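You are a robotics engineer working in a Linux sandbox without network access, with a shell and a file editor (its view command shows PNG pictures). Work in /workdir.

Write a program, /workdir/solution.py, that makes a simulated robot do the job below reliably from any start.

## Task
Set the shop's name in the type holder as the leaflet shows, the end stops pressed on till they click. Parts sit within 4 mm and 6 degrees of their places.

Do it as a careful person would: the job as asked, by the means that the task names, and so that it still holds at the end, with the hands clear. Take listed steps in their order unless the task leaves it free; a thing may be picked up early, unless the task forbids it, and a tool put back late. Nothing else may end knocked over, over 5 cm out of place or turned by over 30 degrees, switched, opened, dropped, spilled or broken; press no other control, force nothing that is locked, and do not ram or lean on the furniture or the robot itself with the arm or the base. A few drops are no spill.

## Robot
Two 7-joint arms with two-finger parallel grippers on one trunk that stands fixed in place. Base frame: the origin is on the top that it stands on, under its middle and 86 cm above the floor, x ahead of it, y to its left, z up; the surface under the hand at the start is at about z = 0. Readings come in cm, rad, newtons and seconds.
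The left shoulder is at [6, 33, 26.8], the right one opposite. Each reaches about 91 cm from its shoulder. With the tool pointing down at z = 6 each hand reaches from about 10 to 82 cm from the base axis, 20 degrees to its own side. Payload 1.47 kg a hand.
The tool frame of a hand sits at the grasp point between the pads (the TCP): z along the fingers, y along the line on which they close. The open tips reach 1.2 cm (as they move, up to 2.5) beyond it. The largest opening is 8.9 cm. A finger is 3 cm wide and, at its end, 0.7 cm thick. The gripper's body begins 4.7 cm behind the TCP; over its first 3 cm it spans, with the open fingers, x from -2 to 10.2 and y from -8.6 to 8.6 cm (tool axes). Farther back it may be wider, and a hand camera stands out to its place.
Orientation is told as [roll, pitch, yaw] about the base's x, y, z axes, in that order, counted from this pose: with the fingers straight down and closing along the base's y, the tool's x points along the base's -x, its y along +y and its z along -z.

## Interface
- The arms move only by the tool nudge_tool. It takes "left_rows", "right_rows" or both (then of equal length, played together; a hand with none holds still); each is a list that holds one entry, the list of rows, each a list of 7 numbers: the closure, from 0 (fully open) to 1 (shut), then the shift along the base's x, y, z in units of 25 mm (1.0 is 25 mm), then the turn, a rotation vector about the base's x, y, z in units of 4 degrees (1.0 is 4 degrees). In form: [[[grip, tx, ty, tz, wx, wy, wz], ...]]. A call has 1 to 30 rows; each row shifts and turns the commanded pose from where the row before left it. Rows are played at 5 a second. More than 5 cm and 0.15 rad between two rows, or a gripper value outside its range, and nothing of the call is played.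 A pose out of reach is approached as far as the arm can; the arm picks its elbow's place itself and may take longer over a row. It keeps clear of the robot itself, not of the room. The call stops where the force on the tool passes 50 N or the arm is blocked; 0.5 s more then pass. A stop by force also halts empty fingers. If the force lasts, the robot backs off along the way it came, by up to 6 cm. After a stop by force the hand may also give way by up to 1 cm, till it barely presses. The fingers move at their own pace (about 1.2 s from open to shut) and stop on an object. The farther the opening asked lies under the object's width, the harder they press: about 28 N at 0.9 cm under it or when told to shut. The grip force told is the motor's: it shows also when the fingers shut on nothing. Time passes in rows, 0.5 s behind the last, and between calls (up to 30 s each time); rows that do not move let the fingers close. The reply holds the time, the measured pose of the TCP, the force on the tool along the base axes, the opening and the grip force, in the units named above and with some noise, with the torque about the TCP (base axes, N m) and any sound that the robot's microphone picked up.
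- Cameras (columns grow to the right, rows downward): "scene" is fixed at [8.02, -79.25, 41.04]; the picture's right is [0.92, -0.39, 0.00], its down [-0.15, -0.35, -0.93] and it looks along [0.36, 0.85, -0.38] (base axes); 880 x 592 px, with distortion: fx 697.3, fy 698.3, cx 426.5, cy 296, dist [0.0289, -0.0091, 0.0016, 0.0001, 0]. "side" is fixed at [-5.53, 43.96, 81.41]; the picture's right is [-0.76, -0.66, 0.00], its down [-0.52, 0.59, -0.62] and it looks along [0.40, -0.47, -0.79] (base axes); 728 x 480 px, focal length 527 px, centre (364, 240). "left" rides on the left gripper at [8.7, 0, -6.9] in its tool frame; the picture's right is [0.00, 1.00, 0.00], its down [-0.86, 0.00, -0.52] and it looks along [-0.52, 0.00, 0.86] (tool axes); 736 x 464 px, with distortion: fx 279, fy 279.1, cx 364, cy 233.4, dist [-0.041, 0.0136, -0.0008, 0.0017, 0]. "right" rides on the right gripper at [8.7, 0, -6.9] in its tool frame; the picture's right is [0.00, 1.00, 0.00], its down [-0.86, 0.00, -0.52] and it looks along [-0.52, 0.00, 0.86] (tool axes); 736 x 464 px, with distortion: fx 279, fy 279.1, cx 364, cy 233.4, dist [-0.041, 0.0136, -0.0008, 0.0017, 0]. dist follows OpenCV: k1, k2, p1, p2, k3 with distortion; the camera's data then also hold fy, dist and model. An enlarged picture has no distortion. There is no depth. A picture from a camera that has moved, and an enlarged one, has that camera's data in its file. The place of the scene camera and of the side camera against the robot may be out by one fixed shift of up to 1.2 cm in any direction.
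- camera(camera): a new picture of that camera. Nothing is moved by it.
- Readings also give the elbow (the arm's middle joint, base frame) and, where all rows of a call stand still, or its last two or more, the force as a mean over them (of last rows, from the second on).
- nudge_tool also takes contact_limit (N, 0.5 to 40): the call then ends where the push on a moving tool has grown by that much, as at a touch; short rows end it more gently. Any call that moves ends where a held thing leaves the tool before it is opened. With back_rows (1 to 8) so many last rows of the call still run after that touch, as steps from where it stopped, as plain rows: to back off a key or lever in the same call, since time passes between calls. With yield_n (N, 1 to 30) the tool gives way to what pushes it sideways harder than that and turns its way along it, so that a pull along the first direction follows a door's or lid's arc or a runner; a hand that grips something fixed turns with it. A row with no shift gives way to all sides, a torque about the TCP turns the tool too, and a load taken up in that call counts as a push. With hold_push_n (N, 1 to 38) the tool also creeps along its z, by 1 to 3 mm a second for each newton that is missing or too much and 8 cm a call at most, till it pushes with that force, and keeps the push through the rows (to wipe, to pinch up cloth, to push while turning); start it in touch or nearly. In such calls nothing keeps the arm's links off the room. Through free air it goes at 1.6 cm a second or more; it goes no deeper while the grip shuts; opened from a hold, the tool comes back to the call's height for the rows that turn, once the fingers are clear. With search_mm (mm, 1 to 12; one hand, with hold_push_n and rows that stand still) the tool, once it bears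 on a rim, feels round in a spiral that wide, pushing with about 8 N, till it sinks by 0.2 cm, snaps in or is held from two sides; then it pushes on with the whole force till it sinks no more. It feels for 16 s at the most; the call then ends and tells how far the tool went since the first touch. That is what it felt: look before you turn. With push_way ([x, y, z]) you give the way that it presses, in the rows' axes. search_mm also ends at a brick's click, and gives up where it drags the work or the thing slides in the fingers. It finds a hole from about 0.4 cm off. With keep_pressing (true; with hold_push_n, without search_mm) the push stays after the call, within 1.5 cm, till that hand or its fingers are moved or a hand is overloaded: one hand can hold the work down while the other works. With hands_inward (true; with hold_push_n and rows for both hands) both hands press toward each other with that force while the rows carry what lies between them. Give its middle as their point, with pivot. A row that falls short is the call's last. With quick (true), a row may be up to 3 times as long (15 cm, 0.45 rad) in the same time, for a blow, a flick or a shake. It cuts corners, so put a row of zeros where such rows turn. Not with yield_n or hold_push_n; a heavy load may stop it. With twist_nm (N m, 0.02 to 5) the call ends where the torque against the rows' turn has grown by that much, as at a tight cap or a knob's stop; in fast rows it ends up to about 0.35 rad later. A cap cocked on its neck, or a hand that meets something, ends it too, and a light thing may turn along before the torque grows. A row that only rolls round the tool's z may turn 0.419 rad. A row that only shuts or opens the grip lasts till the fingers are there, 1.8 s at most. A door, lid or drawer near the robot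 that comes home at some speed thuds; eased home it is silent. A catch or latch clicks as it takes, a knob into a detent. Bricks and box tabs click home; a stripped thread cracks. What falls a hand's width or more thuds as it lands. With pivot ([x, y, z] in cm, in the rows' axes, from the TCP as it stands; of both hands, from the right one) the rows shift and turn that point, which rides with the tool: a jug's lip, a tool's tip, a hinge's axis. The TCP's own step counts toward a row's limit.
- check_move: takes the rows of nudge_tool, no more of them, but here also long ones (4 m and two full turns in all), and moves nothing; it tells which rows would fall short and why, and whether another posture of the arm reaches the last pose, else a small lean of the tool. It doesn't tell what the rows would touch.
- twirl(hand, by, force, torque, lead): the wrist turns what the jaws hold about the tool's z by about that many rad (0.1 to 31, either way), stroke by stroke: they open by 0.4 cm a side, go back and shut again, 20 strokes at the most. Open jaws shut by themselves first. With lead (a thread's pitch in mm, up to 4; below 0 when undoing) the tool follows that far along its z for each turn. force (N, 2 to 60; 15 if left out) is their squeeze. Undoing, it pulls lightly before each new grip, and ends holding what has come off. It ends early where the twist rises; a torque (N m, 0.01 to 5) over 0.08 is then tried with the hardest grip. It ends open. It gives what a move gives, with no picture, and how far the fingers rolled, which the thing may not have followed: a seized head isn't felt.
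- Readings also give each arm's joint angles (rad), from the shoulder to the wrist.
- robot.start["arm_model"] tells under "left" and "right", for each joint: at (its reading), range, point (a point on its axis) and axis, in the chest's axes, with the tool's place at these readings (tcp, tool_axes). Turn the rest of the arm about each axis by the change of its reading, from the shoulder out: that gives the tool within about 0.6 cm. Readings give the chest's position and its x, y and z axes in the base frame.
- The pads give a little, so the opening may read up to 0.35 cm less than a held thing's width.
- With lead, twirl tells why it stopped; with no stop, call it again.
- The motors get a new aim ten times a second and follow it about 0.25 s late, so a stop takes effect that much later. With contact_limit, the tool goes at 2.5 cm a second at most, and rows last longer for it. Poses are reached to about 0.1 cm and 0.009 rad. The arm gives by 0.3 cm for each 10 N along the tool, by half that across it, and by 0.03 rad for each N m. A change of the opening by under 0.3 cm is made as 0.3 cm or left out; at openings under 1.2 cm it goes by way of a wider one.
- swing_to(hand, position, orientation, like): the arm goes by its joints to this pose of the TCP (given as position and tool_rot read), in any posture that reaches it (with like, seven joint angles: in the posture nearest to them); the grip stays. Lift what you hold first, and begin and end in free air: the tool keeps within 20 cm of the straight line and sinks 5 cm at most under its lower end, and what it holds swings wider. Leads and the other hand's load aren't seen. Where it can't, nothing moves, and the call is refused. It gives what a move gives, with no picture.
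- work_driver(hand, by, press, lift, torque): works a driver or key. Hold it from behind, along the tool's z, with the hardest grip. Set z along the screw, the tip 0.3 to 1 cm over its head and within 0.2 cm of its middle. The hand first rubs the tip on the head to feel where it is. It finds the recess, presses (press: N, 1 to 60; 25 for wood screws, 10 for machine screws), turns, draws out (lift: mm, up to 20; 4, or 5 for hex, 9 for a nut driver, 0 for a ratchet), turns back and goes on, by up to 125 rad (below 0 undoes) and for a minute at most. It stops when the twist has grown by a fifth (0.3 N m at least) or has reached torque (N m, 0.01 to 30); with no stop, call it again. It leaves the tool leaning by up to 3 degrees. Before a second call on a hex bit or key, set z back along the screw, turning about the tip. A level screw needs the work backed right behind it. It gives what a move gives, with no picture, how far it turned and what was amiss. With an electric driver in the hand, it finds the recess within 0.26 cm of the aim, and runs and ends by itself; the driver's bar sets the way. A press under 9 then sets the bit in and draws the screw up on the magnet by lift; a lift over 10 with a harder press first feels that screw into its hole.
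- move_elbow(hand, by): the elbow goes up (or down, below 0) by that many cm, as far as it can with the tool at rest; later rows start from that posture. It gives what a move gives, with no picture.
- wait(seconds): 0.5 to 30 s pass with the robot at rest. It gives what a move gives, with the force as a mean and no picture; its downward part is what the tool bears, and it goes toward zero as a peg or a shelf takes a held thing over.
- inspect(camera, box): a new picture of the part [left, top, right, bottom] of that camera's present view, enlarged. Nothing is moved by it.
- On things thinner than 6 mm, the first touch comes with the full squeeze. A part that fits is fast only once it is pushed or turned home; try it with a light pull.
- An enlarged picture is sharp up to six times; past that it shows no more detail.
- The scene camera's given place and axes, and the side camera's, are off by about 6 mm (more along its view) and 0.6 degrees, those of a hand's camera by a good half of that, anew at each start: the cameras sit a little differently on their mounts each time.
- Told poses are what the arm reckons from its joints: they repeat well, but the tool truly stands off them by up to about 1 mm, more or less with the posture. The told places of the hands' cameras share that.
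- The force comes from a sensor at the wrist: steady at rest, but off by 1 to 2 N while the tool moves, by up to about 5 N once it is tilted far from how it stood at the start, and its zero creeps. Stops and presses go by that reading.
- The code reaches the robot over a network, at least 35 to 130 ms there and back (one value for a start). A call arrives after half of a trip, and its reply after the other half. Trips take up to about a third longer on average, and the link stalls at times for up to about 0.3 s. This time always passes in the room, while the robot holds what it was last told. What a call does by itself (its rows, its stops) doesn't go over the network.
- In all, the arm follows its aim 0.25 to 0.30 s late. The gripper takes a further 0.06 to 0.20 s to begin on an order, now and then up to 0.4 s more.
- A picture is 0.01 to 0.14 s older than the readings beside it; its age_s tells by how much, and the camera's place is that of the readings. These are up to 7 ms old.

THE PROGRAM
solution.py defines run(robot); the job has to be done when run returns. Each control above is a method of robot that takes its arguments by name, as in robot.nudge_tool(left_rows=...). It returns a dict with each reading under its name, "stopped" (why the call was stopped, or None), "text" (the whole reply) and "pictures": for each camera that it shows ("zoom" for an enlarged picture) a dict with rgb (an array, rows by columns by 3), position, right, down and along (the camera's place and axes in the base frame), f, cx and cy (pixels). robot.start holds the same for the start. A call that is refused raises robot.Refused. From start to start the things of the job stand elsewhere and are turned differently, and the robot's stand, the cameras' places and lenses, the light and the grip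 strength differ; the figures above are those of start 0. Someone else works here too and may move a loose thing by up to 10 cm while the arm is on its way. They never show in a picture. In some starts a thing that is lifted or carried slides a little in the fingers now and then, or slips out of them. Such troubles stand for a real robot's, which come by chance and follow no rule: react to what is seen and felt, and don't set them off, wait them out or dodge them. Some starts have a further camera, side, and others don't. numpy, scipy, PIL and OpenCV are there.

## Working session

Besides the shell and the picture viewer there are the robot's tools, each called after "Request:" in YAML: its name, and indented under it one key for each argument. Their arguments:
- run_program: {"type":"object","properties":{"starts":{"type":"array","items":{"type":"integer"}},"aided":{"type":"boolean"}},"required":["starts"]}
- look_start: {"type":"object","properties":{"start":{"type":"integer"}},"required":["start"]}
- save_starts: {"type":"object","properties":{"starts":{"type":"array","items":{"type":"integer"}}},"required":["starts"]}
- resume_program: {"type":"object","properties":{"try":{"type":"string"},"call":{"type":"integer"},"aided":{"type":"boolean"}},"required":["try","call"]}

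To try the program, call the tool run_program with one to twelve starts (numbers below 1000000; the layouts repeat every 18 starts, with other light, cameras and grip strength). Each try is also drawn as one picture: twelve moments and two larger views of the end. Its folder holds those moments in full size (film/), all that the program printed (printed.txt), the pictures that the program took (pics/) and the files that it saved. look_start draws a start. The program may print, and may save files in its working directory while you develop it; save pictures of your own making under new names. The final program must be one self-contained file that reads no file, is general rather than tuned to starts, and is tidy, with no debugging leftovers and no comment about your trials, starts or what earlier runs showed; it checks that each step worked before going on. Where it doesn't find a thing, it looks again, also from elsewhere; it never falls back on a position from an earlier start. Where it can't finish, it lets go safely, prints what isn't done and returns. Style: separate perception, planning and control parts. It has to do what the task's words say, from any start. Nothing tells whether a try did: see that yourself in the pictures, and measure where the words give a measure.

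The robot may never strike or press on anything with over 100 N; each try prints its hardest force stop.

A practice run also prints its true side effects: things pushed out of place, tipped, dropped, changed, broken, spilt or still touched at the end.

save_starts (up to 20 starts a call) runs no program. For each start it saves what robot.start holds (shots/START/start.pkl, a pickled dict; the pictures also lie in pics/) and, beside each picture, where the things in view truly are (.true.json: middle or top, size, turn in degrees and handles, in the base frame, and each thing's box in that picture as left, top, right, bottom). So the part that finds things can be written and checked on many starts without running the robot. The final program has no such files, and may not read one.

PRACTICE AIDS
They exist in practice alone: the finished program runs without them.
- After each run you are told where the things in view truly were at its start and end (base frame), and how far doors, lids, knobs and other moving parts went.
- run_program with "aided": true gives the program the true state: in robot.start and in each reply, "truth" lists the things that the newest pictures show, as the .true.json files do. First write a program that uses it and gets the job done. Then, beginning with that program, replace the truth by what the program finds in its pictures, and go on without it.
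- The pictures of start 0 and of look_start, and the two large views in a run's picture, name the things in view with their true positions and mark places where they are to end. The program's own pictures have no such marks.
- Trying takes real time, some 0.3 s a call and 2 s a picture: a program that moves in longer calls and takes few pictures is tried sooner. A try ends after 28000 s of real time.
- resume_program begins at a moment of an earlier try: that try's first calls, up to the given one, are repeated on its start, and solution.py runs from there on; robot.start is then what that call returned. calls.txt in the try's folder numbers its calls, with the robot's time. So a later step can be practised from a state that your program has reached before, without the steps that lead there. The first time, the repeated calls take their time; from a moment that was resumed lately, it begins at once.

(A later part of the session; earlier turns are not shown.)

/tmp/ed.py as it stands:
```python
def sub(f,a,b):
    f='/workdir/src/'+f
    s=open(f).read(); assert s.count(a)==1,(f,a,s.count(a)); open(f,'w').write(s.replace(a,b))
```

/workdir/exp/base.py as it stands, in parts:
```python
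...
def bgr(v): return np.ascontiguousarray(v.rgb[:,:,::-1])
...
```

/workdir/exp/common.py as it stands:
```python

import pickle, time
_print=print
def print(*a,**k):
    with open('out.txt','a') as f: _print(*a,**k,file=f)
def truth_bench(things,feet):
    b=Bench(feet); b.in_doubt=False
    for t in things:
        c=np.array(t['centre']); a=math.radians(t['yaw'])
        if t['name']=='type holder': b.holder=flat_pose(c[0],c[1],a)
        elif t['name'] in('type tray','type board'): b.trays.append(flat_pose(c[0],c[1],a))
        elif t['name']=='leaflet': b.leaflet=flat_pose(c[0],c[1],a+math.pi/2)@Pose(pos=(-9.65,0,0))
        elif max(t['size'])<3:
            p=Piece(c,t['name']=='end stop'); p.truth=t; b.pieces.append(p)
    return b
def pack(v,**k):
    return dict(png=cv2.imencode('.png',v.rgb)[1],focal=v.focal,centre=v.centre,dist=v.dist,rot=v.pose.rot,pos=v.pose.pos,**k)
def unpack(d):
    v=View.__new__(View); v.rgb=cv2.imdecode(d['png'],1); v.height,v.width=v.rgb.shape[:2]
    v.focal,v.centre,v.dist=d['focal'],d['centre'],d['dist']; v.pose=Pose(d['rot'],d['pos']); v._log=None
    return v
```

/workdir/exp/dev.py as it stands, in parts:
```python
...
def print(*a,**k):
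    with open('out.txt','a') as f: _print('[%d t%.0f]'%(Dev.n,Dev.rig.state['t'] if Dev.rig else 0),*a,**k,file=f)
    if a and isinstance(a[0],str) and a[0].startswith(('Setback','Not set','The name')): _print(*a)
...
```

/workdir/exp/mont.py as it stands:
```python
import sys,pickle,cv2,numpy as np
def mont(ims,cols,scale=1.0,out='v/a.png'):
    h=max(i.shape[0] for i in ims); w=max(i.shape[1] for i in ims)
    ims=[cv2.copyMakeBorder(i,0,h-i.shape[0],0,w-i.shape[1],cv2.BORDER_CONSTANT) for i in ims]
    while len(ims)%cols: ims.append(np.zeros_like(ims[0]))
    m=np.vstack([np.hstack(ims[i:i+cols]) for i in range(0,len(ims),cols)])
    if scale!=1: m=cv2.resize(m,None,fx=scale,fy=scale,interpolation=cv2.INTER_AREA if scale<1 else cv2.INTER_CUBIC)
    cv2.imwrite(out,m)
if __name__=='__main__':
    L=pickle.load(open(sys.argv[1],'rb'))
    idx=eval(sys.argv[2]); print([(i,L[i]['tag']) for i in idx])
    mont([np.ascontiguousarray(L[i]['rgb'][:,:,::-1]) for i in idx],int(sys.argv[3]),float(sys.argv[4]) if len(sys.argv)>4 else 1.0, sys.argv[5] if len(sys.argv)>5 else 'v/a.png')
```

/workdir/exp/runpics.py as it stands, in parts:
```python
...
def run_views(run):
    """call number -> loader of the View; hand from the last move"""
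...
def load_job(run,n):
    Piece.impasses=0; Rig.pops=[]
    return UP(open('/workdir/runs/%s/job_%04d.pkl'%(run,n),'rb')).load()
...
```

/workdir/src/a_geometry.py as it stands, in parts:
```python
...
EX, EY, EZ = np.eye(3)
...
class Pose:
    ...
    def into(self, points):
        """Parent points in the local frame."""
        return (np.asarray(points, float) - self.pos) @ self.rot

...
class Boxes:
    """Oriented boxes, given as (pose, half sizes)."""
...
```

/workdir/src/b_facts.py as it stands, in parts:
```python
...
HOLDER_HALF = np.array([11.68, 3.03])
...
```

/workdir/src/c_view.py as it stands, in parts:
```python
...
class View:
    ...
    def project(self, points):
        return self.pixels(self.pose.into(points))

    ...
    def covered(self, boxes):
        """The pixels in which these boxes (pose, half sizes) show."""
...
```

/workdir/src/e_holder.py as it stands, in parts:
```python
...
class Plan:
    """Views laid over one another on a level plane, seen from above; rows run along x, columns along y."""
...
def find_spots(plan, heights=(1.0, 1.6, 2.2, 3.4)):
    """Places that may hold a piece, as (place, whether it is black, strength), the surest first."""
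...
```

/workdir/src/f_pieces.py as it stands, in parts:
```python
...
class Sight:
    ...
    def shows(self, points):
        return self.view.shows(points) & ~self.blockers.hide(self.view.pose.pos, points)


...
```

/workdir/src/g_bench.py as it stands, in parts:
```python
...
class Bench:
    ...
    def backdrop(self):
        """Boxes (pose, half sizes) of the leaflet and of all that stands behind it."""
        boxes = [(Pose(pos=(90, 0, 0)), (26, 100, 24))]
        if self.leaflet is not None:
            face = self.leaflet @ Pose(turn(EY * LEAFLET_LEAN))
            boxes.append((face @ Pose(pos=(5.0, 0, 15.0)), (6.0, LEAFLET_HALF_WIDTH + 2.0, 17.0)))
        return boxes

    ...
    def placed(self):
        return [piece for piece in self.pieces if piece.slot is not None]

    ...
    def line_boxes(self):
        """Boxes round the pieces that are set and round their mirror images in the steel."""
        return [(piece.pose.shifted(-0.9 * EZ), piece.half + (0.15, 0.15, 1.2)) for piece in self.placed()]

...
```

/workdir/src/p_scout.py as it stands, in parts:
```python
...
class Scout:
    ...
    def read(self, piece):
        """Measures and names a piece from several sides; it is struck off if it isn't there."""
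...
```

```bash
cd /workdir && cat src/a_geometry.py src/c_view.py exp/dev.py exp/runpics.py lg.sh; ls /tmp/ed.py; ls runs
```

```text
import dataclasses
import functools
import itertools
import math

import cv2
import numpy as np
from scipy.optimize import least_squares
from scipy.spatial.transform import Rotation

# --------------------------------------------------------------------------
# Geometry (cm, rad)
# --------------------------------------------------------------------------

EX, EY, EZ = np.eye(3)
HANDS = ("left", "right")
OTHER = {"left": "right", "right": "left"}
SIDE = {"left": 1, "right": -1}
TOOL_DOWN = np.diag([-1.0, 1.0, -1.0])
CORNERS = np.array(list(itertools.product((-1.0, 1.0), repeat=3)))


def nearer_first(point):
    """Both hands, the one on the side of this point first."""
    return sorted(HANDS, key=lambda hand: -SIDE[hand] * point[1])


def unit(v):
    return np.asarray(v, float) / np.linalg.norm(v)


def unit_rows(vectors):
    return vectors / np.linalg.norm(vectors, axis=-1, keepdims=True)


def turn(vector):
    """Rotation matrix of a rotation vector."""
    return cv2.Rodrigues(np.asarray(vector, float))[0]


def turn_vector(matrix):
    return Rotation.from_matrix(matrix).as_rotvec()


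def yaw(angle):
    return turn(EZ * angle)


class Pose:
    """A rigid transform: axes (columns of rot) and origin."""

    def __init__(self, rot=None, pos=(0.0, 0.0, 0.0)):
        self.rot = np.eye(3) if rot is None else np.asarray(rot, float)
        self.pos = np.asarray(pos, float)

    def __matmul__(self, other):
        return Pose(self.rot @ other.rot, self.rot @ other.pos + self.pos)

    def inv(self):
        return Pose(self.rot.T, -self.rot.T @ self.pos)

    def out(self, points):
        """Local points in the parent frame."""
        return np.asarray(points, float) @ self.rot.T + self.pos

    def into(self, points):
        """Parent points in the local frame."""
        return (np.asarray(points, float) - self.pos) @ self.rot

    def shifted(self, step):
        return Pose(self.rot, self.pos + step)

    def nudged(self, step):
        """Shifted by step[:3] and turned about its origin by step[3:6], in parent axes."""
        return Pose(turn(step[3:6]) @ self.rot, self.pos + step[:3])

    def step_to(self, other):
        return np.r_[other.pos - self.pos, turn_vector(other.rot @ self.rot.T)]


def flat_pose(x, y, angle, z=0.0):
    return Pose(yaw(angle), (x, y, z))


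def heading(pose):
    return math.atan2(pose.rot[1, 0], pose.rot[0, 0])


class Boxes:
    """Oriented boxes, given as (pose, half sizes)."""

    def __init__(self, items):
        self.rot = np.array([pose.rot for pose, _ in items])
        self.pos = np.array([pose.pos for pose, _ in items])
        self.half = np.array([half for _, half in items], float)

    def distances(self, points):
        """Signed distance of each point from each box."""
        local = np.einsum("...mi,mij->...mj", points[..., None, :] - self.pos, self.rot, optimize=True)
        return box_distance(local, self.half)

    def gaps(self, rots, places, centres, halves, enough=3.0):
        """For each frame (rots, places), the least gap between these boxes and boxes fixed in that frame."""
        placed = np.einsum("nij,kj->nki", rots, centres) + places[:, None]
        near = self.distances(placed) - np.linalg.norm(halves, axis=1)[:, None] < enough
        frame, own, other = np.nonzero(near)
        relative = np.swapaxes(rots[frame], 1, 2) @ self.rot[other]
        offset = np.einsum("pi,pij->pj", self.pos[other] - placed[frame, own], rots[frame])
        theirs, mine = np.swapaxes(relative, 1, 2), np.broadcast_to(np.eye(3), relative.shape)
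        crossed = np.cross(mine[:, :, None], theirs[:, None]).reshape(-1, 9, 3) + 1e-6
        axes = np.concatenate([mine, theirs, crossed / np.linalg.norm(crossed, axis=2, keepdims=True)], 1)
        apart = (np.abs(axes @ offset[..., None]) - np.abs(axes) @ halves[own, :, None]
                 - np.abs(axes @ relative) @ self.half[other, :, None])
        gaps = np.full(len(rots), enough)
        np.minimum.at(gaps, frame, apart.max(axis=(1, 2), initial=-np.inf))
        return gaps

    def hide(self, eye, points):
        """Whether a box stands between the eye and each point."""
        start = np.einsum("mi,mij->mj", eye - self.pos, self.rot)
        way = np.einsum("...i,mij->...mj", points - eye, self.rot, optimize=True) + 1e-9
        a, b = (-self.half - start) / way, (self.half - start) / way
        enter, leave = np.minimum(a, b).max(-1), np.maximum(a, b).min(-1)
        return np.any((enter < leave) & (enter < 1) & (leave > 0), axis=-1)


def box_distance(local, half):
    outside = np.abs(local) - half
    return np.linalg.norm(np.maximum(outside, 0), axis=-1) + np.minimum(outside.max(-1), 0)


def ball_gaps(centres, radii, balls):
    """For each set of centres, the least gap to the fixed balls."""
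    square = (centres ** 2).sum(-1)[..., None] + (balls[:, :3] ** 2).sum(-1) - 2 * centres @ balls[:, :3].T
    return (np.sqrt(np.maximum(square, 0)) - radii[:, None] - balls[:, 3]).min(axis=(1, 2))


def balls_hide(balls, eye, points):
    """Whether a ball stands between the eye and each point."""
    way, offset = points - eye, balls[:, :3] - eye
    length = np.linalg.norm(way, axis=-1, keepdims=True)
    along = way @ offset.T / length
    return np.any((along > 0) & (along < length) & ((offset ** 2).sum(1) - along ** 2 < balls[:, 3] ** 2), axis=-1)


def spheres(capsules):
    """Spheres (x, y, z, radius) that fill capsules (from, to, radius)."""
    out = []
    for a, b, radius in capsules:
        count = int(np.ceil(np.linalg.norm(np.subtract(b, a)) / (0.8 * radius))) + 1
        out += [(*p, radius) for p in np.linspace(a, b, count)]
    return np.array(out)


# --------------------------------------------------------------------------
# Perception: pictures, edges and colours
# --------------------------------------------------------------------------

class View:
    """A picture with its camera, whose axes are right, down and along."""

    def __init__(self, picture, mount_error=None, wood=None, fingers=None, links=None):
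        self.wood, self.fingers, self.links = wood, fingers, links
        self.rgb = np.ascontiguousarray(picture["rgb"])
        self.height, self.width = self.rgb.shape[:2]
        self.focal = np.array([picture["f"], picture.get("fy", picture["f"])], float)
        self.centre = np.array([picture["cx"], picture["cy"]], float) - 0.5
        self.dist = np.array(picture.get("dist", np.zeros(5)), float)
        axes = np.column_stack([picture[k] for k in ("right", "down", "along")])
        self.pose = Pose(Rotation.from_matrix(axes).as_matrix(), picture["position"])
        if mount_error is not None:
            self.pose = self.pose @ mount_error
        self._log = None

    @property
    def log(self):
        """Lightly smoothed log colour: edges in it count alike in light and shade."""
        if self._log is None:
            self._log = np.log(cv2.GaussianBlur(self.rgb.astype(np.float32), (0, 0), 0.8) + 12.0)
        return self._log

    def pixels(self, local):
        """Pixels of points given in the camera's own frame."""
        xy = local[..., :2] / np.maximum(local[..., 2:], 1e-3)
        if self.dist.any():
            k1, k2, p1, p2, k3 = self.dist
            x, y = xy[..., 0], xy[..., 1]
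            r2 = np.minimum(x * x + y * y, 4.0)
            gain = 1 + r2 * (k1 + r2 * (k2 + r2 * k3))
            xy = np.stack([x * gain + 2 * p1 * x * y + p2 * (r2 + 2 * x * x),
                           y * gain + p1 * (r2 + 2 * y * y) + 2 * p2 * x * y], -1)
        return xy * self.focal + self.centre

    def project(self, points):
        return self.pixels(self.pose.into(points))

    def rays(self, pixels):
        xy = (np.asarray(pixels, float).reshape(-1, 2) - self.centre) / self.focal
        if self.dist.any():
            xy = cv2.undistortPoints(xy[:, None], np.eye(3), self.dist)[:, 0]
        rays = np.c_[xy, np.ones(len(xy))] @ self.pose.rot.T
        return rays / np.linalg.norm(rays, axis=1, keepdims=True)

    def on_level(self, pixels, height):
        """Where the rays through these pixels meet a level plane."""
        rays = self.rays(pixels)
        reach = (height - self.pose.pos[2]) / np.minimum(rays[:, 2], -1e-3)
        return self.pose.pos + rays * reach[:, None]

    def scale(self, point):
        """Pixels to a centimetre at this point."""
        return self.focal[0] / max(self.pose.into(point)[2], 1.0)

    def inside(self, pixels, margin=0):
        u, v = pixels[..., 0], pixels[..., 1]
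        return (u >= margin) & (u <= self.width - 1 - margin) & (v >= margin) & (v <= self.height - 1 - margin)

    def shows(self, points, margin=2):
        """Whether these points are in the picture and not behind a part of the robot."""
        local, eye = self.pose.into(points), self.pose.pos
        ahead = local[..., 2] > np.maximum(0.55 * np.linalg.norm(local[..., :2], axis=-1), 1.0)
        shown = ahead & self.inside(self.pixels(local), margin)
        shown[shown] = ~(self.fingers.hide(eye, points[shown]) | balls_hide(self.links, eye, points[shown]))
        return shown

    def covered(self, boxes):
        """The pixels in which these boxes (pose, half sizes) show."""
        mask = np.zeros((self.height, self.width), np.uint8)
        for pose, half in boxes:
            corners = self.pose.into(pose.out(CORNERS * half))
            if np.all(corners[:, 2] > 0.45 * np.linalg.norm(corners[:, :2], axis=1)):
                cv2.fillConvexPoly(mask, cv2.convexHull(np.round(self.pixels(corners)).astype(np.int32)), 1)
        return mask.astype(bool)

    def sample(self, image, pixels):
        """Values of an image of this view at a two-dimensional array of pixels."""
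        grid = np.ascontiguousarray(pixels, np.float32)
        return cv2.remap(image, grid, None, cv2.INTER_LINEAR, borderMode=cv2.BORDER_REPLICATE)


def edge_points(segments, spacing):
    """Points along segments [(a, b), ...], with their directions and segment numbers."""
    points, ways, owners = [], [], []
    for k, (a, b) in enumerate(np.asarray(segments, float)):
        count = max(2, int(np.linalg.norm(b - a) / spacing))
        points.append(a + (b - a) * ((np.arange(count) + 0.5) / count)[:, None])
        ways.append(np.tile(unit(b - a), (count, 1)))
        owners.append(np.full(count, k))
    return np.vstack(points), np.vstack(ways), np.concatenate(owners)


def edge_slopes(view, pixels, normals, reach):
    """Colour slope across edges: one row for each pixel, at offsets -reach to reach."""
    offsets = np.arange(-reach - 1, reach + 2)
    across = pixels[:, None] + offsets[None, :, None] * normals[:, None]
    along = normals[:, None, ::-1] * (1.5, -1.5)
    profile = sum(view.sample(view.log, across + k * along) for k in (-1, 0, 1)) / 3
    return (profile[:, 2:] - profile[:, :-2]) / 2


def peak_offsets(strength, pull=0.0):
    """Offset and height of each row's best peak; pull favours the row's middle."""
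    reach = strength.shape[1] // 2
    offsets = np.arange(-reach, reach + 1)
    left, mid, right = strength[:, :-2], strength[:, 1:-1], strength[:, 2:]
    peaks = np.where((mid >= left) & (mid >= right), mid, 0.0)
    best = np.argmax(peaks * np.exp(-pull * (offsets[1:-1] / reach) ** 2), axis=1)
    rows = np.arange(len(best))
    a, b, c = left[rows, best], mid[rows, best], right[rows, best]
    fine = np.clip(0.5 * (c - a) / np.maximum(2 * b - a - c, 1e-6), -0.5, 0.5)
    return offsets[1:-1][best] + fine, peaks[rows, best]


def image_normals(pixels, pixels_ahead):
    way = pixels_ahead - pixels
    way /= np.maximum(np.linalg.norm(way, axis=1, keepdims=True), 1e-9)
    return way[:, ::-1] * (1.0, -1.0)


def gauss_newton(residual, x, prior, spread, soft, rounds=3):
    """Robust least squares; x is held near prior with the given spread."""
    x = np.array(x, float)
    stiffness = np.diag(1.0 / np.asarray(spread, float) ** 2)
    for _ in range(rounds):
        r = residual(x)
        jac = np.column_stack([(residual(x + step) - r) / 1e-4 for step in np.eye(len(x)) * 1e-4])
        weight = 1.0 / (1.0 + (r / soft) ** 2) / soft ** 2
        x -= np.linalg.solve(jac.T @ (jac * weight[:, None]) + stiffness,
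                             jac.T @ (weight * r) + stiffness @ (x - prior))
    return x


def fit_edges(views, outline, x, spread, reaches, strength, floor, tolerance=2.0):
    """Moves the parameters x till a model's edges lie on those of the pictures.

    outline(x, k) gives the edge points for view k in its camera's frame, their directions and
    whether each is in sight. strength(slopes, k) rates a colour slope as an edge. Returns x and
    the share of points that ended within tolerance (pixels) of an edge.
    """
    prior, share = np.array(x, float), 0.0
    for reach in reaches:
        found, in_sight = [], 0
        for k, view in enumerate(views):
            points, ways, seen = outline(x, k)
            pixels = view.pixels(points)
            normals = image_normals(pixels, view.pixels(points + 0.01 * ways))
            offsets, height = peak_offsets(strength(edge_slopes(view, pixels, normals, reach), k), 0.7)
            seen = seen & view.inside(pixels, 3) & (points[:, 2] > 1.0)
            good = seen & (height > floor)
            in_sight += seen.sum()
            found.append((good, normals[good], (pixels + offsets[:, None] * normals)[good]))

        def residual(trial):
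            return np.concatenate([np.sum((views[k].pixels(outline(trial, k)[0][good]) - at) * normals, 1)
                                   for k, (good, normals, at) in enumerate(found)])

        if sum(len(f[1]) for f in found) < 8:
            return np.array(x, float), 0.0
        x = gauss_newton(residual, x, prior, spread, max(0.8, reach / 4))
        share = np.sum(np.abs(residual(x)) < tolerance) / in_sight
    return x, share


def fit_mount_error(views, openings):
    """How a hand's camera sits off its told place, from pictures of the empty fingers."""
    models = []
    for opening in openings:
        tip, half = finger_tip(opening), opening / 2
        segments = np.array([((1.556, half + 0.685, tip - 0.5), (1.556, half + 0.685, tip - 1.4)),
                             ((1.456, half + 0.55, tip - 0.11), (1.456, half + 0.3, tip - 0.11)),
                             ((1.1, half, tip - 0.1), (-1.1, half, tip - 0.1)),
                             ((-1.5, half, tip - 0.6), (-1.5, half, tip - 2.8))])
        segments[0] = segments[0, ::-1]
        mirrored = segments[:, ::-1] * (1, -1, 1)
        models.append(edge_points(np.vstack([segments, mirrored]), 0.08)[:2])

    def outline(x, k):
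        camera = CAMERA_MOUNT @ Pose().nudged(x)
        points, ways = models[k]
        return camera.into(points), ways @ camera.rot, np.ones(len(points), bool)

    x, share = fit_edges(views, outline, np.zeros(6), [0.3] * 3 + [0.007] * 3, (75, 50, 25, 12, 6, 4, 4),
                         lambda slopes, k: -slopes.mean(2), 0.06)
    return Pose().nudged(x) @ Pose(turn(EX * FINGER_FIT_BIAS)), share


# ---------------- development wrapper (never part of the final program) ----------------
import pickle, time, traceback, re
np.set_printoptions(precision=2,suppress=True,linewidth=200)
_print=print
class Dev: rig=None; n=0; pic=0; truth={}; job=None; last=None
def print(*a,**k):
    with open('out.txt','a') as f: _print('[%d t%.0f]'%(Dev.n,Dev.rig.state['t'] if Dev.rig else 0),*a,**k,file=f)
    if a and isinstance(a[0],str) and a[0].startswith(('Setback','Not set','The name')): _print(*a)
def dev_wrap(cls,name,after=None,before=None):
    old=getattr(cls,name)
    def new(self,*a,**k):
        if before: before(self,*a,**k)
        r=old(self,*a,**k)
        if after: after(self,r,*a,**k)
        return r
    setattr(cls,name,new)
def dev_call(self,r,control,**k):
    Dev.n+=1
    for t in r.get('truth') or []: Dev.truth[(t['name'],tuple(t['centre']))]=t
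    if control in('camera','inspect'): Dev.last=r.get('truth'); Dev.pic=Dev.n; return
    h=k.get('hand') or ('left' if 'left_rows' in k else 'right')
    opts={a:b for a,b in k.items() if a in('contact_limit','hold_push_n','search_mm')}
    extra=[l for l in r['text'].split('\n') if not re.match(r'(t|left_|right_|chest)[\w ]*:',l) and l.strip()] if 'search_mm' in k else ''
    tl=self.tool(h)
    print('   ',control[:5],h[0],opts or '',tl.pos,'F',np.array(r[h+'_wrist_force']),'op',r[h+'_opening'],r[h+'_gripper_force'],r['stopped'] or '',r.get('heard') or '',extra or '')
dev_wrap(Rig,'_call',dev_call,lambda self,*a,**k:setattr(Dev,'rig',self))
def dev_truth(pos):
    if not Dev.last: return ''
    t=min(Dev.last,key=lambda t:np.linalg.norm(t['centre']-pos))
    return '| truth %s err %s yaw %s tilt %s'%(t['name'],pos-t['centre'],t['yaw'],t['tilt'])
def dev_pose(p,name): return '%s yaw %.1f tilt %.1f %s'%(p.pos,math.degrees(heading(p)),math.degrees(math.acos(max(-1,min(1,p.rot[2,2])))),dev_truth(p.out(EZ*(0 if name==STOP else .1))))
dev_wrap(Reading,'__init__',lambda s,r,sights,*a:print('  reading',len(sights),s.name,'share %.2f margin %.1f'%(s.share,s.margin),s.sure,dev_pose(s.pose,s.name)))
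dev_wrap(Scout,'read',lambda s,r,p:print('READ',p in s.bench.pieces,p.name,p.sure,'IN SLOT' if p.slot else '',dev_pose(p.pose,p.name)))
dev_wrap(Scout,'calibrate',lambda s,r,h:print('CALIB',h,s.rig.mount_error[h].pos,turn_vector(s.rig.mount_error[h].rot)*1000))
dev_wrap(Scout,'survey',lambda s,r,**k:print('SURVEYED',[p.name+'?'*(not p.sure) for p in s.bench.loose()],len(s.bench.trays),len(s.bench.bare_spots)),lambda s,**k:print('SURVEY',k))
dev_wrap(Scout,'_locate_holder',lambda s,r,h:print('HOLDER',s.bench.holder and (s.bench.holder.pos,math.degrees(heading(s.bench.holder)))))
dev_wrap(Scout,'holder_from',lambda s,r,h,p:print('  holder here',r is not s.bench.holder,r.into(p)-s.bench.holder.into(p),'%.2f'%math.degrees(heading(r)-heading(s.bench.holder))))
_track=track_piece
Dev.tracks=[]
def track_piece(sight,pose,name,slack,freedom,axes):
    r=_track(sight,pose,name,slack,freedom,axes); Dev.tracks.append((sight,pose,axes,r)); return r
def dev_refit(s,r,h,p,*a,**k):
    T,Dev.tracks=Dev.tracks,[]
    if not T: print('  refit',p.name,'no hull'); return
    sight,pose,axes,_=T[0]; v=sight.view; q=r or T[-1][3][0]; share=max(t[3][1] for t in T); half=p.half
    print('  refit','held' if len(T)>1 else '',p.name,r is not None,'share',np.array([t[3][1] for t in T]),'moved',(q.pos-pose.pos)@axes,np.degrees(turn_vector(q.rot@pose.rot.T))@axes,dev_pose(q,p.name))
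    if len(T)>1: pickle.dump(dict(jpg=cv2.imencode('.png',v.rgb)[1],view={k:x for k,x in v.__dict__.items() if k in('wood','focal','centre','dist','links')},cam=(v.pose.rot,v.pose.pos),fingers=v.fingers.__dict__,pose=(pose.rot,pose.pos),axes=axes,name=p.name,truth=Dev.last),open('held_%04d.pkl'%Dev.n,'wb'))
    im=np.ascontiguousarray(v.rgb[:,:,::-1]); pts,_,seen=piece_edges(sight,q,half,p.name)
    for x in v.project(q.out(pts*(half-BEVEL)))[seen]: cv2.circle(im,tuple(int(round(c)) for c in np.clip(x,-999,999)),1,(0,0,255),-1)
    cv2.putText(im,'%d %s %.2f'%(Dev.n,p.name,share),(140,30),0,.9,(255,255,0),2); cv2.imwrite('fit_%04d.jpg'%Dev.n,im[:,130:610])
dev_wrap(Scout,'refit',dev_refit)
_fme=fit_mount_error
def fit_mount_error(v,o):
    r=_fme(v,o); print('  calib share %.2f'%r[1],r[0].pos,turn_vector(r[0].rot)*1000); return r
def dev_move(s,m):
    a,c=m.piece.pose@m.grasp.pose,m.target@m.grasp.pose
    print('MOVE',m.piece.name,m.hand,m.piece.pose.pos,'up',m.piece.pose.rot[2],'->','slot' if m.slot else 'stage',m.target.pos,'ax%d op%.1f cost %.1f tilt %.0f/%.0f'%(m.grasp.axis,m.grasp.opening,m.grasp.cost,np.degrees(np.arccos(min(1,-a.rot[2,2]))),np.degrees(np.arccos(min(1,-c.rot[2,2])))),'cpu %.0f'%time.process_time())
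dev_wrap(Handling,'carry_out',None,dev_move)
def dev_load(s,r,*a,**k):
    if s.piece is not None and s.bench.holder is not None:
        p=s.bench.holder.inv()@s._pose()
        if abs(p.pos[1])<2 and p.pos[2]<6: print('      piece in holder',p.pos-EZ*(HOLDER_FLOOR+s.piece.half[2]))
dev_wrap(Handling,'_check_load',dev_load)
_least=least_drop
def least_drop(*a):
    r=_least(*a); print('  drop',r); return r
dev_wrap(Space,'route',lambda s,r,*a,**k:r is None and print('   no route'))
dev_wrap(Rig,'swing',lambda s,r,h,q:s.stands_in(h,q) or print('   swing','astray' if r else 'refused',q,s.joints(h)))
_fh=fit_holder
def fit_holder(*a,**k):
    r=_fh(*a,**k); print('  holder share %.2f'%r[1]); return r
_lv=label_votes
def label_votes(*a,**k):
    r=_lv(*a,**k); print('  label votes %.2f'%r); return r
_sp=shows_piece
def shows_piece(sight,pose,name):
    r=_sp(sight,pose,name); v=sight.view
    m=face_patch(sight,pose,body_half(STOP)[2],sight.colours.brass|sight.colours.wood,(0.8,0.8),0.1).mean() if name==STOP else letter_match(sight,pose,name,0.24)
    print('  shows',name,r,'%.2f'%m,dev_truth(pose.out(EZ*(0 if name==STOP else .1))))
    im=np.ascontiguousarray(v.rgb[:,:,::-1]); cv2.putText(im,'%d %s %.2f'%(Dev.n,name,m),(140,30),0,.9,(255,255,0),2); cv2.imwrite('set_%04d.jpg'%Dev.n,im)
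    return r
_succeeds=Job.succeeds
def dev_succeeds(self,action,*a):
    def logged(*a):
        try: action(*a)
        except Setback: raise
        except Exception: print(traceback.format_exc()); _print('TROUBLE',traceback.format_exc()[-200:]); raise
    return _succeeds(self,logged,*a)
Job.succeeds=dev_succeeds
def dev_checkpoint(s,slot):
    rig=s.rig; tr=s.troubles; s.troubles=None; keep=rig.robot,rig.state; rig.robot=None; rig.state={k:v for k,v in rig.state.items() if k!='pictures'}
    views=rig.first_views; rig.first_views={h:View.__new__(View) for h in HANDS}
    for h in HANDS: rig.first_views[h].__dict__={k:v for k,v in views[h].__dict__.items() if k not in('rgb','_log')}
    import sys,types
    m=sys.modules.setdefault(Job.__module__,types.ModuleType(Job.__module__)); m.__dict__.update({k:v for k,v in globals().items() if isinstance(v,type)})
    try: pickle.dump(s,open('job_%04d.pkl'%Dev.n,'wb'))
    except Exception as e: print('pickle',e)
    rig.robot,rig.state=keep; rig.first_views=views; s.troubles=tr
dev_wrap(Job,'step',None,dev_checkpoint)
class DevUnpickler(pickle.Unpickler):
    def find_class(self,m,n): return globals()[n] if n in globals() and isinstance(globals()[n],type) and not m.startswith(('numpy','scipy','builtins')) else super().find_class(m,n)
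Piece.impasses=0; Rig.pops=[]
def dev_sabotage(s,move):
    # recovery test: let go of a few pieces over the holder
    if not SABOTAGE: return
    b=s.bench
    if not hasattr(b,'drops'): b.drops=list(np.random.default_rng(int(abs(b.holder.pos[1])*100)).choice(11,SABOTAGE,replace=False))
    k=[x is move.slot for x in b.slots].index(True)
    if k in b.drops:
        b.drops.remove(k); rng=np.random.default_rng(Dev.n); off=b.holder.rot@np.r_[rng.uniform(-2,2),rng.uniform(-1,1),0]
        print('TEST DROP',k,off); s.rig.shift(s.hand,off); s.rig.grip(s.hand,3.5); s.rig.grip(s.hand,0.0); s._check_load()
dev_wrap(Handling,'_insert',None,dev_sabotage)
def run(robot):
    try:
        if RESUME:
            import base64,io,zlib
            job=DevUnpickler(io.BytesIO(zlib.decompress(base64.b64decode(RESUME[1])))).load(); job.rig.robot=robot; job.troubles=(Setback,robot.Refused,ValueError,cv2.error); Dev.n=RESUME[0]; Dev.rig=job.rig
            job.run.__func__(job)
        else: Job(robot).run()
    except Exception:
        print(traceback.format_exc()); _print('CRASH',traceback.format_exc()[-300:])
    print('END cpu %.0f'%time.process_time())
exec(open('/workdir/exp/base.py').read())
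import re,os
def run_views(run):
    """call number -> loader of the View; hand from the last move"""
    d='/workdir/runs/%s/'%run
    calls=[int(l.split()[0]) for l in open(d+'calls.txt') if l.split()[-1] in('inspect','camera')]
    files=sorted((f for f in os.listdir(d+'pics') if f.endswith('.json') and not f.startswith('000') and 'true' not in f),key=lambda f:int(f.split('_')[0]))
    assert len(files)==len(calls),(len(files),len(calls))
    L=open(d+'out.txt').read().split('\n'); hand={}; err={}; op={}
    for l in L:
        if m:=re.match(r'\[(\d+) t\d+\]\s+(swing|nudge) ([lr]) .* op (\S+)',l): hand[int(m[1])]={'l':'left','r':'right'}[m[3]]; op[int(m[1])]=float(m[4])
        if m:=re.search(r'CALIB (\w+) \[(.*)\] \[(.*)\]',l): err[m[1]]=Pose(turn(np.array(m[3].split(),float)/1000),np.array(m[2].split(),float))
    def pic(f):
        j=json.load(open(d+'pics/'+f)); j['rgb']=cv2.imread(d+'pics/'+f[:-4]+'png')[:,:,::-1]; return j
    W={h:wood_tint(View(pic('000_%s.json'%h))) for h in HANDS}
    F=dict(zip(calls,files))
    def get(n,raw=False):
        k=max(k for k in hand if k<n); h=hand[k]
        v=View(pic(F[n]),None,W[h]); dress(v,op[k]); v.told=v.pose
        if not raw: v.pose=v.pose@err[h]
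        v.hand=h; return v
    return get,L,err
def true_holder(s):
    for f in glob.glob('/workdir/shots/%d/pics/*.true.json'%(s%18)):
        for t in json.load(open(f))['things']:
            if 'holder' in t['name']: return flat_pose(*t['centre'][:2],math.radians(t['yaw']))
import types,io
class UP(pickle.Unpickler):
    def find_class(self,m,n): return globals()[n] if n in globals() and isinstance(globals()[n],type) and not m.startswith(('numpy','scipy','builtins')) else super().find_class(m,n)
def load_job(run,n):
    Piece.impasses=0; Rig.pops=[]
    return UP(open('/workdir/runs/%s/job_%04d.pkl'%(run,n),'rb')).load()
def pic_calls(run,a,b): return [int(l.split()[0]) for l in open('/workdir/runs/%s/calls.txt'%run) if l.split()[-1]=='inspect' and a<int(l.split()[0])<=b]
#!/bin/bash
# lg.sh RUNDIR FROM TO [width] : log without plain swings / grips
awk -v a=$2 -v b=$3 '{n=substr($1,2)+0} n>=a&&n<=b' runs/$1/out.txt | grep -vE '^\[[0-9]+ t[0-9]+\]     swing [lr] .* [0-9.]+  +$' | sed -E "s/stopped in row ([0-9]+) \([a-z]+ hand\): /r\1 /; s/the force on the tool changed.*/TOUCH/; s/; the commanded pose.*//; s/'contact_limit'/cl/; s/'hold_push_n'/push/; s/'search_mm'/s/; s/ t[0-9]+\]/]/; s/  +/ /g; s/truth (letter )?//; s/ type err/ e/" | cut -c1-${4:-170}
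/tmp/ed.py
002_start1
003_start0
004_start17
005_start16
005_start8
006_start17
007_start17
008_start17
009_start17
010_start0
010_start2
011_start1
011_start10
011_start11
011_start3
011_start4
011_start5
011_start6
011_start7
011_start8
011_start9
012_start0
012_start1
013_start0
013_start1
014_start0
015_start0
016_start0
016_start1
017_start0
018_start2
018_start3
018_start4
018_start5
018_start6
018_start7
019_start0
020_start7
021_start10
021_start11
021_start12
021_start13
021_start14
021_start15
021_start16
021_start17
021_start8
021_start9
022_start18
022_start19
022_start20
022_start21
022_start26
022_start28
```

```bash
cd /workdir && cat /tmp/ed.py; for r in 19 20 21 26; do echo == $r; grep -nE "TEST DROP|SURVEY|Setback|Not set" runs/022_start$r/out.txt | cut -c1-150 | head -24; done; cat exp/base.py | head -50
```

```text
def sub(f,a,b):
    f='/workdir/src/'+f
    s=open(f).read(); assert s.count(a)==1,(f,a,s.count(a)); open(f,'w').write(s.replace(a,b))
== 19
14:[15 t28] SURVEY {}
111:[135 t249] SURVEYED ['A', 'R', 'R', 'diamond', 'V', 'N', 'E', 'T', 'O', 'end stop', 'end stop', 'L', 'diamond'] 2 979
195:[203 t402] TEST DROP 2 [1.16 0.08 0.  ]
199:[206 t407] Setback: the diamond slipped out.
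201:[207 t408] SURVEY {}
242:[260 t516] SURVEYED ['A', 'R', 'R', 'diamond', 'V', 'N', 'E', 'T', 'O', 'L'] 2 1016
367:[372 t735] TEST DROP 4 [0.66 0.54 0.  ]
371:[375 t739] Setback: the R slipped out.
373:[376 t741] SURVEY {}
424:[439 t867] SURVEYED ['A', 'R', 'V', 'N', 'E', 'T', 'L', 'R'] 2 973
619:[605 t1212] TEST DROP 7 [-1.69  0.1   0.  ]
623:[608 t1217] Setback: the V slipped out.
625:[609 t1218] SURVEY {}
649:[643 t1282] SURVEYED ['N', 'E', 'T', 'L', 'V'] 2 1006
658:[652 t1311] Setback: no way was found to take the V.
778:[754 t1521] SURVEY {'afresh': False}
797:[782 t1569] SURVEYED ['N', 'T'] 2 1035
798:[782 t1569] SURVEY {'afresh': True}
838:[832 t1664] SURVEYED ['N', 'T'] 2 984
839:[832 t1664] SURVEY {'afresh': False}
849:[849 t1692] SURVEYED ['N', 'T'] 2 1003
850:[849 t1692] SURVEY {'afresh': True}
875:[884 t1759] SURVEYED ['N', 'T'] 2 1036
878:[886 t1762] Not set: diamond.
== 20
14:[15 t28] SURVEY {}
109:[132 t241] SURVEYED ['A', 'O', 'L', 'R', 'N', 'T', 'R', 'E', 'V', 'diamond', 'end stop', 'end stop', 'diamond'] 2 806
255:[262 t524] TEST DROP 2 [0.83 1.1  0.  ]
259:[265 t528] Setback: the diamond slipped out.
261:[266 t529] SURVEY {}
299:[318 t622] SURVEYED ['A', 'O', 'L', 'R', 'N', 'T', 'R', 'E', 'V', 'diamond'] 2 840
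415:[417 t837] TEST DROP 4 [1.37 1.19 0.  ]
419:[420 t841] Setback: the R slipped out.
421:[421 t843] SURVEY {}
508:[542 t1068] SURVEYED ['A', 'L', 'N', 'T', 'R', 'E', 'V', 'R'] 2 805
520:[551 t1087] Setback: the R slipped out on the way.
523:[553 t1090] SURVEY {}
560:[602 t1174] SURVEYED ['A', 'L', 'N', 'T', 'E', 'V', 'R', 'R'] 2 818
571:[612 t1196] Setback: the R isn't where it was seen.
572:[612 t1196] SURVEY {}
617:[672 t1310] SURVEYED ['A', 'L', 'N', 'T', 'E', 'V', 'R', 'R'] 2 845
792:[819 t1611] TEST DROP 8 [-0.84 -0.44  0.  ]
796:[822 t1615] Setback: the E slipped out.
798:[823 t1617] SURVEY {}
891:[950 t1846] SURVEYED ['L', 'N', 'T', 'E?'] 2 806
1026:[1077 t2095] Setback: the L slipped out on the way.
1029:[1079 t2098] SURVEY {}
1048:[1106 t2151] SURVEYED ['N', 'T', 'L'] 2 834
1057:[1113 t2166] Setback: the L slipped out.
== 21
14:[15 t27] SURVEY {}
121:[149 t275] SURVEYED ['V', 'A', 'O', 'E', 'diamond', 'T', 'R', 'N', 'R', 'end stop', 'diamond', 'end stop', 'L'] 2 897
312:[307 t605] Setback: the R slipped out on the way.
314:[308 t607] SURVEY {}
341:[345 t677] SURVEYED ['V', 'A', 'E', 'diamond', 'T', 'N', 'L', 'R'] 2 938
427:[422 t821] TEST DROP 6 [-0.4  -0.45  0.  ]
431:[425 t825] Setback: the A slipped out.
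433:[426 t827] SURVEY {}
504:[516 t1008] SURVEYED ['V', 'E', 'diamond', 'T', 'N', 'L', 'A'] 2 894
594:[598 t1171] TEST DROP 7 [-1.73 -1.28  0.  ]
598:[601 t1175] Setback: the V slipped out.
600:[602 t1177] SURVEY {}
621:[632 t1232] SURVEYED ['E', 'diamond', 'T', 'N', 'L'] 2 915
622:[632 t1232] SURVEY {'afresh': False}
651:[673 t1305] SURVEYED ['E', 'diamond', 'T', 'N', 'L'] 2 946
652:[673 t1305] SURVEY {'afresh': True}
738:[786 t1520] SURVEYED ['E', 'diamond', 'T', 'N', 'L'] 2 901
739:[786 t1520] SURVEY {'afresh': False}
757:[813 t1566] SURVEYED ['E', 'diamond', 'T', 'N', 'L'] 2 917
758:[813 t1566] SURVEY {'afresh': True}
805:[875 t1677] SURVEYED ['E', 'diamond', 'T', 'N', 'L'] 2 945
808:[877 t1680] Not set: V, E, L, diamond.
== 26
14:[15 t28] SURVEY {}
111:[133 t254] SURVEYED ['E', 'R', 'diamond', 'R', 'O', 'V', 'N', 'T', 'A', 'L', 'end stop', 'diamond', 'end stop'] 2 947
129:[147 t283] TEST DROP 0 [-1.71 -1.11  0.  ]
133:[150 t287] Setback: the end stop slipped out.
135:[151 t289] SURVEY {}
158:[183 t347] SURVEYED ['E', 'R', 'diamond', 'R', 'O', 'V', 'N', 'T', 'A', 'L', 'diamond', 'end stop', 'end stop'] 2 976
351:[351 t686] TEST DROP 4 [-0.56 -0.18  0.  ]
355:[354 t690] Setback: the R slipped out.
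357:[355 t692] SURVEY {}
404:[412 t805] SURVEYED ['E', 'R', 'diamond', 'V', 'N', 'T', 'A', 'L', 'R'] 2 937
706:[674 t1333] TEST DROP 10 [ 0.73 -0.28  0.  ]
710:[677 t1338] Setback: the diamond slipped out.
712:[678 t1340] SURVEY {}
724:[697 t1371] SURVEYED ['N', 'T'] 2 967
725:[697 t1371] SURVEY {'afresh': False}
739:[719 t1412] SURVEYED ['N', 'T'] 2 990
740:[719 t1412] SURVEY {'afresh': True}
765:[754 t1479] SURVEYED ['N', 'T'] 2 948
766:[754 t1479] SURVEY {'afresh': False}
776:[771 t1508] SURVEYED ['N', 'T'] 2 967
777:[771 t1508] SURVEY {'afresh': True}
804:[808 t1586] SURVEYED ['N', 'T'] 2 991
807:[810 t1590] Not set: diamond.
import pickle,sys,glob,time,json
for f in sorted(glob.glob('/workdir/src/[a-y]_*.py')): exec(compile(open(f).read(),f,'exec'))
sys.path.insert(0,'/workdir/exp')
from mont import mont
np.set_printoptions(precision=3,suppress=True,linewidth=170)
def toolpose(st,h): return Pose(Rotation.from_euler('xyz',st[h+'_tool_rot']).as_matrix()@TOOL_DOWN,st[h+'_position'])
def drawsegs(im,v,S,col=(0,0,255)):
    for a,b in S:
        p=v.project(np.array([a,b])); cv2.line(im,tuple((p[0]*16).astype(int)),tuple((p[1]*16).astype(int)),col,1,cv2.LINE_AA,4)
def bgr(v): return np.ascontiguousarray(v.rgb[:,:,::-1])
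_src=open('/workdir/exp/common.py').read().replace("def print(*a,**k):","def _p2(*a,**k):")
exec(_src)
def data(s):
    return pickle.load(open(sorted(glob.glob(f'/workdir/runs/*_start{s}/data.pkl'))[-1],'rb'))
def views_of(s):
    D=data(s); st=pickle.load(open(f'/workdir/shots/{s}/start.pkl','rb'))
    W={h:wood_tint(View(st['pictures'][h])) for h in HANDS}
    for d in D['log']:
        d['v']=unpack(d); d['v'].wood=W[d['hand']]; del d['png']; dress(d['v'])
    D['start']=st; D['s']=s; D['W']=W
    return D
def maskim(v):
    c=Colours(v,1.2); im=bgr(v).copy(); o=im.copy()
    o[c.felt]=(0,160,0); o[c.grey]=(255,200,0); o[c.black]=(255,0,255); o[c.brass]=(0,0,255)
    return cv2.addWeighted(im,.5,o,.5,0)

def dress(v,opening=8.89,err=None):
    tool=v.pose@CAMERA_MOUNT.inv()
    c,h=hand_boxes(opening); v.fingers=Boxes([(tool@Pose(pos=a),b+.15) for a,b in zip(c[2:],h[2:])])
    v.links=np.vstack([spheres(MAST_CAPSULES)]+[spheres([((6,y,2),(6,y,30),5.5)]) for y in(33,-33)])
    return v
def truth_of(D):
    th=list(D['truth'])
    for d in D['log']:
        if d['tag'].startswith('over') and d.get('truth'): th+=d['truth']
    for f in glob.glob('/workdir/shots/%d/pics/*.true.json'%D['s']): th+=json.load(open(f))['things']
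    return list({(t['name'],tuple(t['centre'])):t for t in th}.values())
def drawbox(im,v,pose,half,col=(0,0,255)):
    S=[(pose.out(a*half),pose.out(b*half)) for a in CORNERS for b in CORNERS if np.abs(a-b).sum()==2 and tuple(a)<tuple(b)]
    drawsegs(im,v,S,col); return im
def piece_sets(s):
    D=views_of(s); T=truth_bench(truth_of(D),[]); out=[]
    for k in sorted({d['k'] for d in D['log'] if d['tag']=='piece'}):
        ds=[d for d in D['log'] if d['tag']=='piece' and d['k']==k]; t=ds[0]['truth']
        me=min(T.pieces,key=lambda p:np.linalg.norm(p.pose.pos-t['centre']))
        for p in T.pieces: p.name=STOP
        out.append((t,[d['v'] for d in ds],Boxes(T.boxes(me)[1:])))
    return out
```

```bash
cd /workdir && ls runs/022_start19 | grep -vE "^(fit_|set_|held_|job_)" ; ls runs/022_start19/job_* | tail -8; ls runs/022_start19/pics | tail -5; cat exp/mont.py
```

```text
calls.txt
film
film.png
out.txt
pics
printed.txt
solution.py
runs/022_start19/job_0694.pkl
runs/022_start19/job_0712.pkl
runs/022_start19/job_0737.pkl
runs/022_start19/job_0754.pkl
runs/022_start19/job_0782.pkl
runs/022_start19/job_0832.pkl
runs/022_start19/job_0849.pkl
runs/022_start19/job_0884.pkl
951_zoom.png
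953_zoom.json
953_zoom.png
955_zoom.json
955_zoom.png
import sys,pickle,cv2,numpy as np
def mont(ims,cols,scale=1.0,out='v/a.png'):
    h=max(i.shape[0] for i in ims); w=max(i.shape[1] for i in ims)
    ims=[cv2.copyMakeBorder(i,0,h-i.shape[0],0,w-i.shape[1],cv2.BORDER_CONSTANT) for i in ims]
    while len(ims)%cols: ims.append(np.zeros_like(ims[0]))
    m=np.vstack([np.hstack(ims[i:i+cols]) for i in range(0,len(ims),cols)])
    if scale!=1: m=cv2.resize(m,None,fx=scale,fy=scale,interpolation=cv2.INTER_AREA if scale<1 else cv2.INTER_CUBIC)
    cv2.imwrite(out,m)
if __name__=='__main__':
    L=pickle.load(open(sys.argv[1],'rb'))
    idx=eval(sys.argv[2]); print([(i,L[i]['tag']) for i in idx])
    mont([np.ascontiguousarray(L[i]['rgb'][:,:,::-1]) for i in idx],int(sys.argv[3]),float(sys.argv[4]) if len(sys.argv)>4 else 1.0, sys.argv[5] if len(sys.argv)>5 else 'v/a.png')
```

```bash
cd /workdir && cat > exp/t_online.py <<'E'
exec(open('/workdir/exp/runpics.py').read())
cases=[('022_start19',754,782),('022_start20',None,None),('022_start21',632,673),('022_start26',697,719)]
ims=[]
for run,a,b in cases:
    get,L,err=run_views(run)
    if a is None:
        a=[int(l[1:].split()[0]) for l in L if "SURVEY {'afresh': False" in l][0]; b=a+40
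    job=load_job(run,a); bench=job.bench
    calls=[int(l.split()[0]) for l in open('/workdir/runs/%s/calls.txt'%run) if l.split()[-1]=='camera' and a<int(l.split()[0])<=b][:8]
    views=[get(n) for n in calls]
    print(run,a,calls,bench.holder.pos,[p.name for p in bench.placed()])
    plan=Plan(views,(0,54),(-62,62),Boxes(bench.backdrop()),bench.line_boxes())
    for h in (4.6,5.5,6.3):
        print(h,[(np.round(bench.holder.into(p),1),d,round(float(s),2)) for p,d,s in find_spots(plan,(h,)) if np.all(np.abs(bench.holder.into(p)[:2])<HOLDER_HALF)])
    k=0
    for v in views:
        c=bench.holder.pos+EZ*4
        if v.shows(c[None])[0] and k<4:
            px=v.project(c).astype(int); im=bgr(v); m=v.covered(bench.line_boxes()).astype(np.uint8)
            im=cv2.resize(im,None,fx=2,fy=2,interpolation=cv2.INTER_CUBIC); m=cv2.resize(m,None,fx=2,fy=2)
            cv2.drawContours(im,cv2.findContours(m,cv2.RETR_LIST,cv2.CHAIN_APPROX_NONE)[0],-1,(0,0,255),1)
            ims.append(cv2.getRectSubPix(im,(300,260),(float(px[0]*2),float(px[1]*2)))); k+=1
    ims+=[np.zeros((260,300,3),np.uint8)]*(4-k)
mont(ims,4)
E
python3 exp/t_online.py
```

```text
022_start19 754 [757, 759, 761, 763, 767, 769, 771, 773] [30.284 -2.372  0.   ] ['A', 'R', 'diamond', 'E', 'O', 'end stop', 'end stop', 'L', 'R', 'V']
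4.6 []
5.5 []
6.3 []
022_start20 1197 [1200, 1202, 1204, 1206, 1210, 1212, 1214, 1216] [18.882 -5.083  0.   ] ['A', 'O', 'V', 'end stop', 'end stop', 'diamond', 'R', 'R', 'E', 'L']
4.6 []
5.5 []
6.3 []
022_start21 632 [635, 637, 639, 641, 644, 646, 648, 650] [ 27.45  -10.947   0.   ] ['O', 'R', 'end stop', 'diamond', 'end stop', 'R', 'A']
4.6 []
5.5 []
6.3 []
022_start26 697 [700, 702, 704, 706, 709, 711, 713, 715] [22.515  0.816  0.   ] ['E', 'R', 'O', 'V', 'A', 'L', 'diamond', 'end stop', 'end stop', 'R']
4.6 [(array([-5.1,  1.6,  4.6]), False, 1.06)]
5.5 [(array([-5.2,  1.1,  5.5]), False, 1.02)]
6.3 [(array([-5.2,  0.6,  6.3]), False, 1.21)]
```

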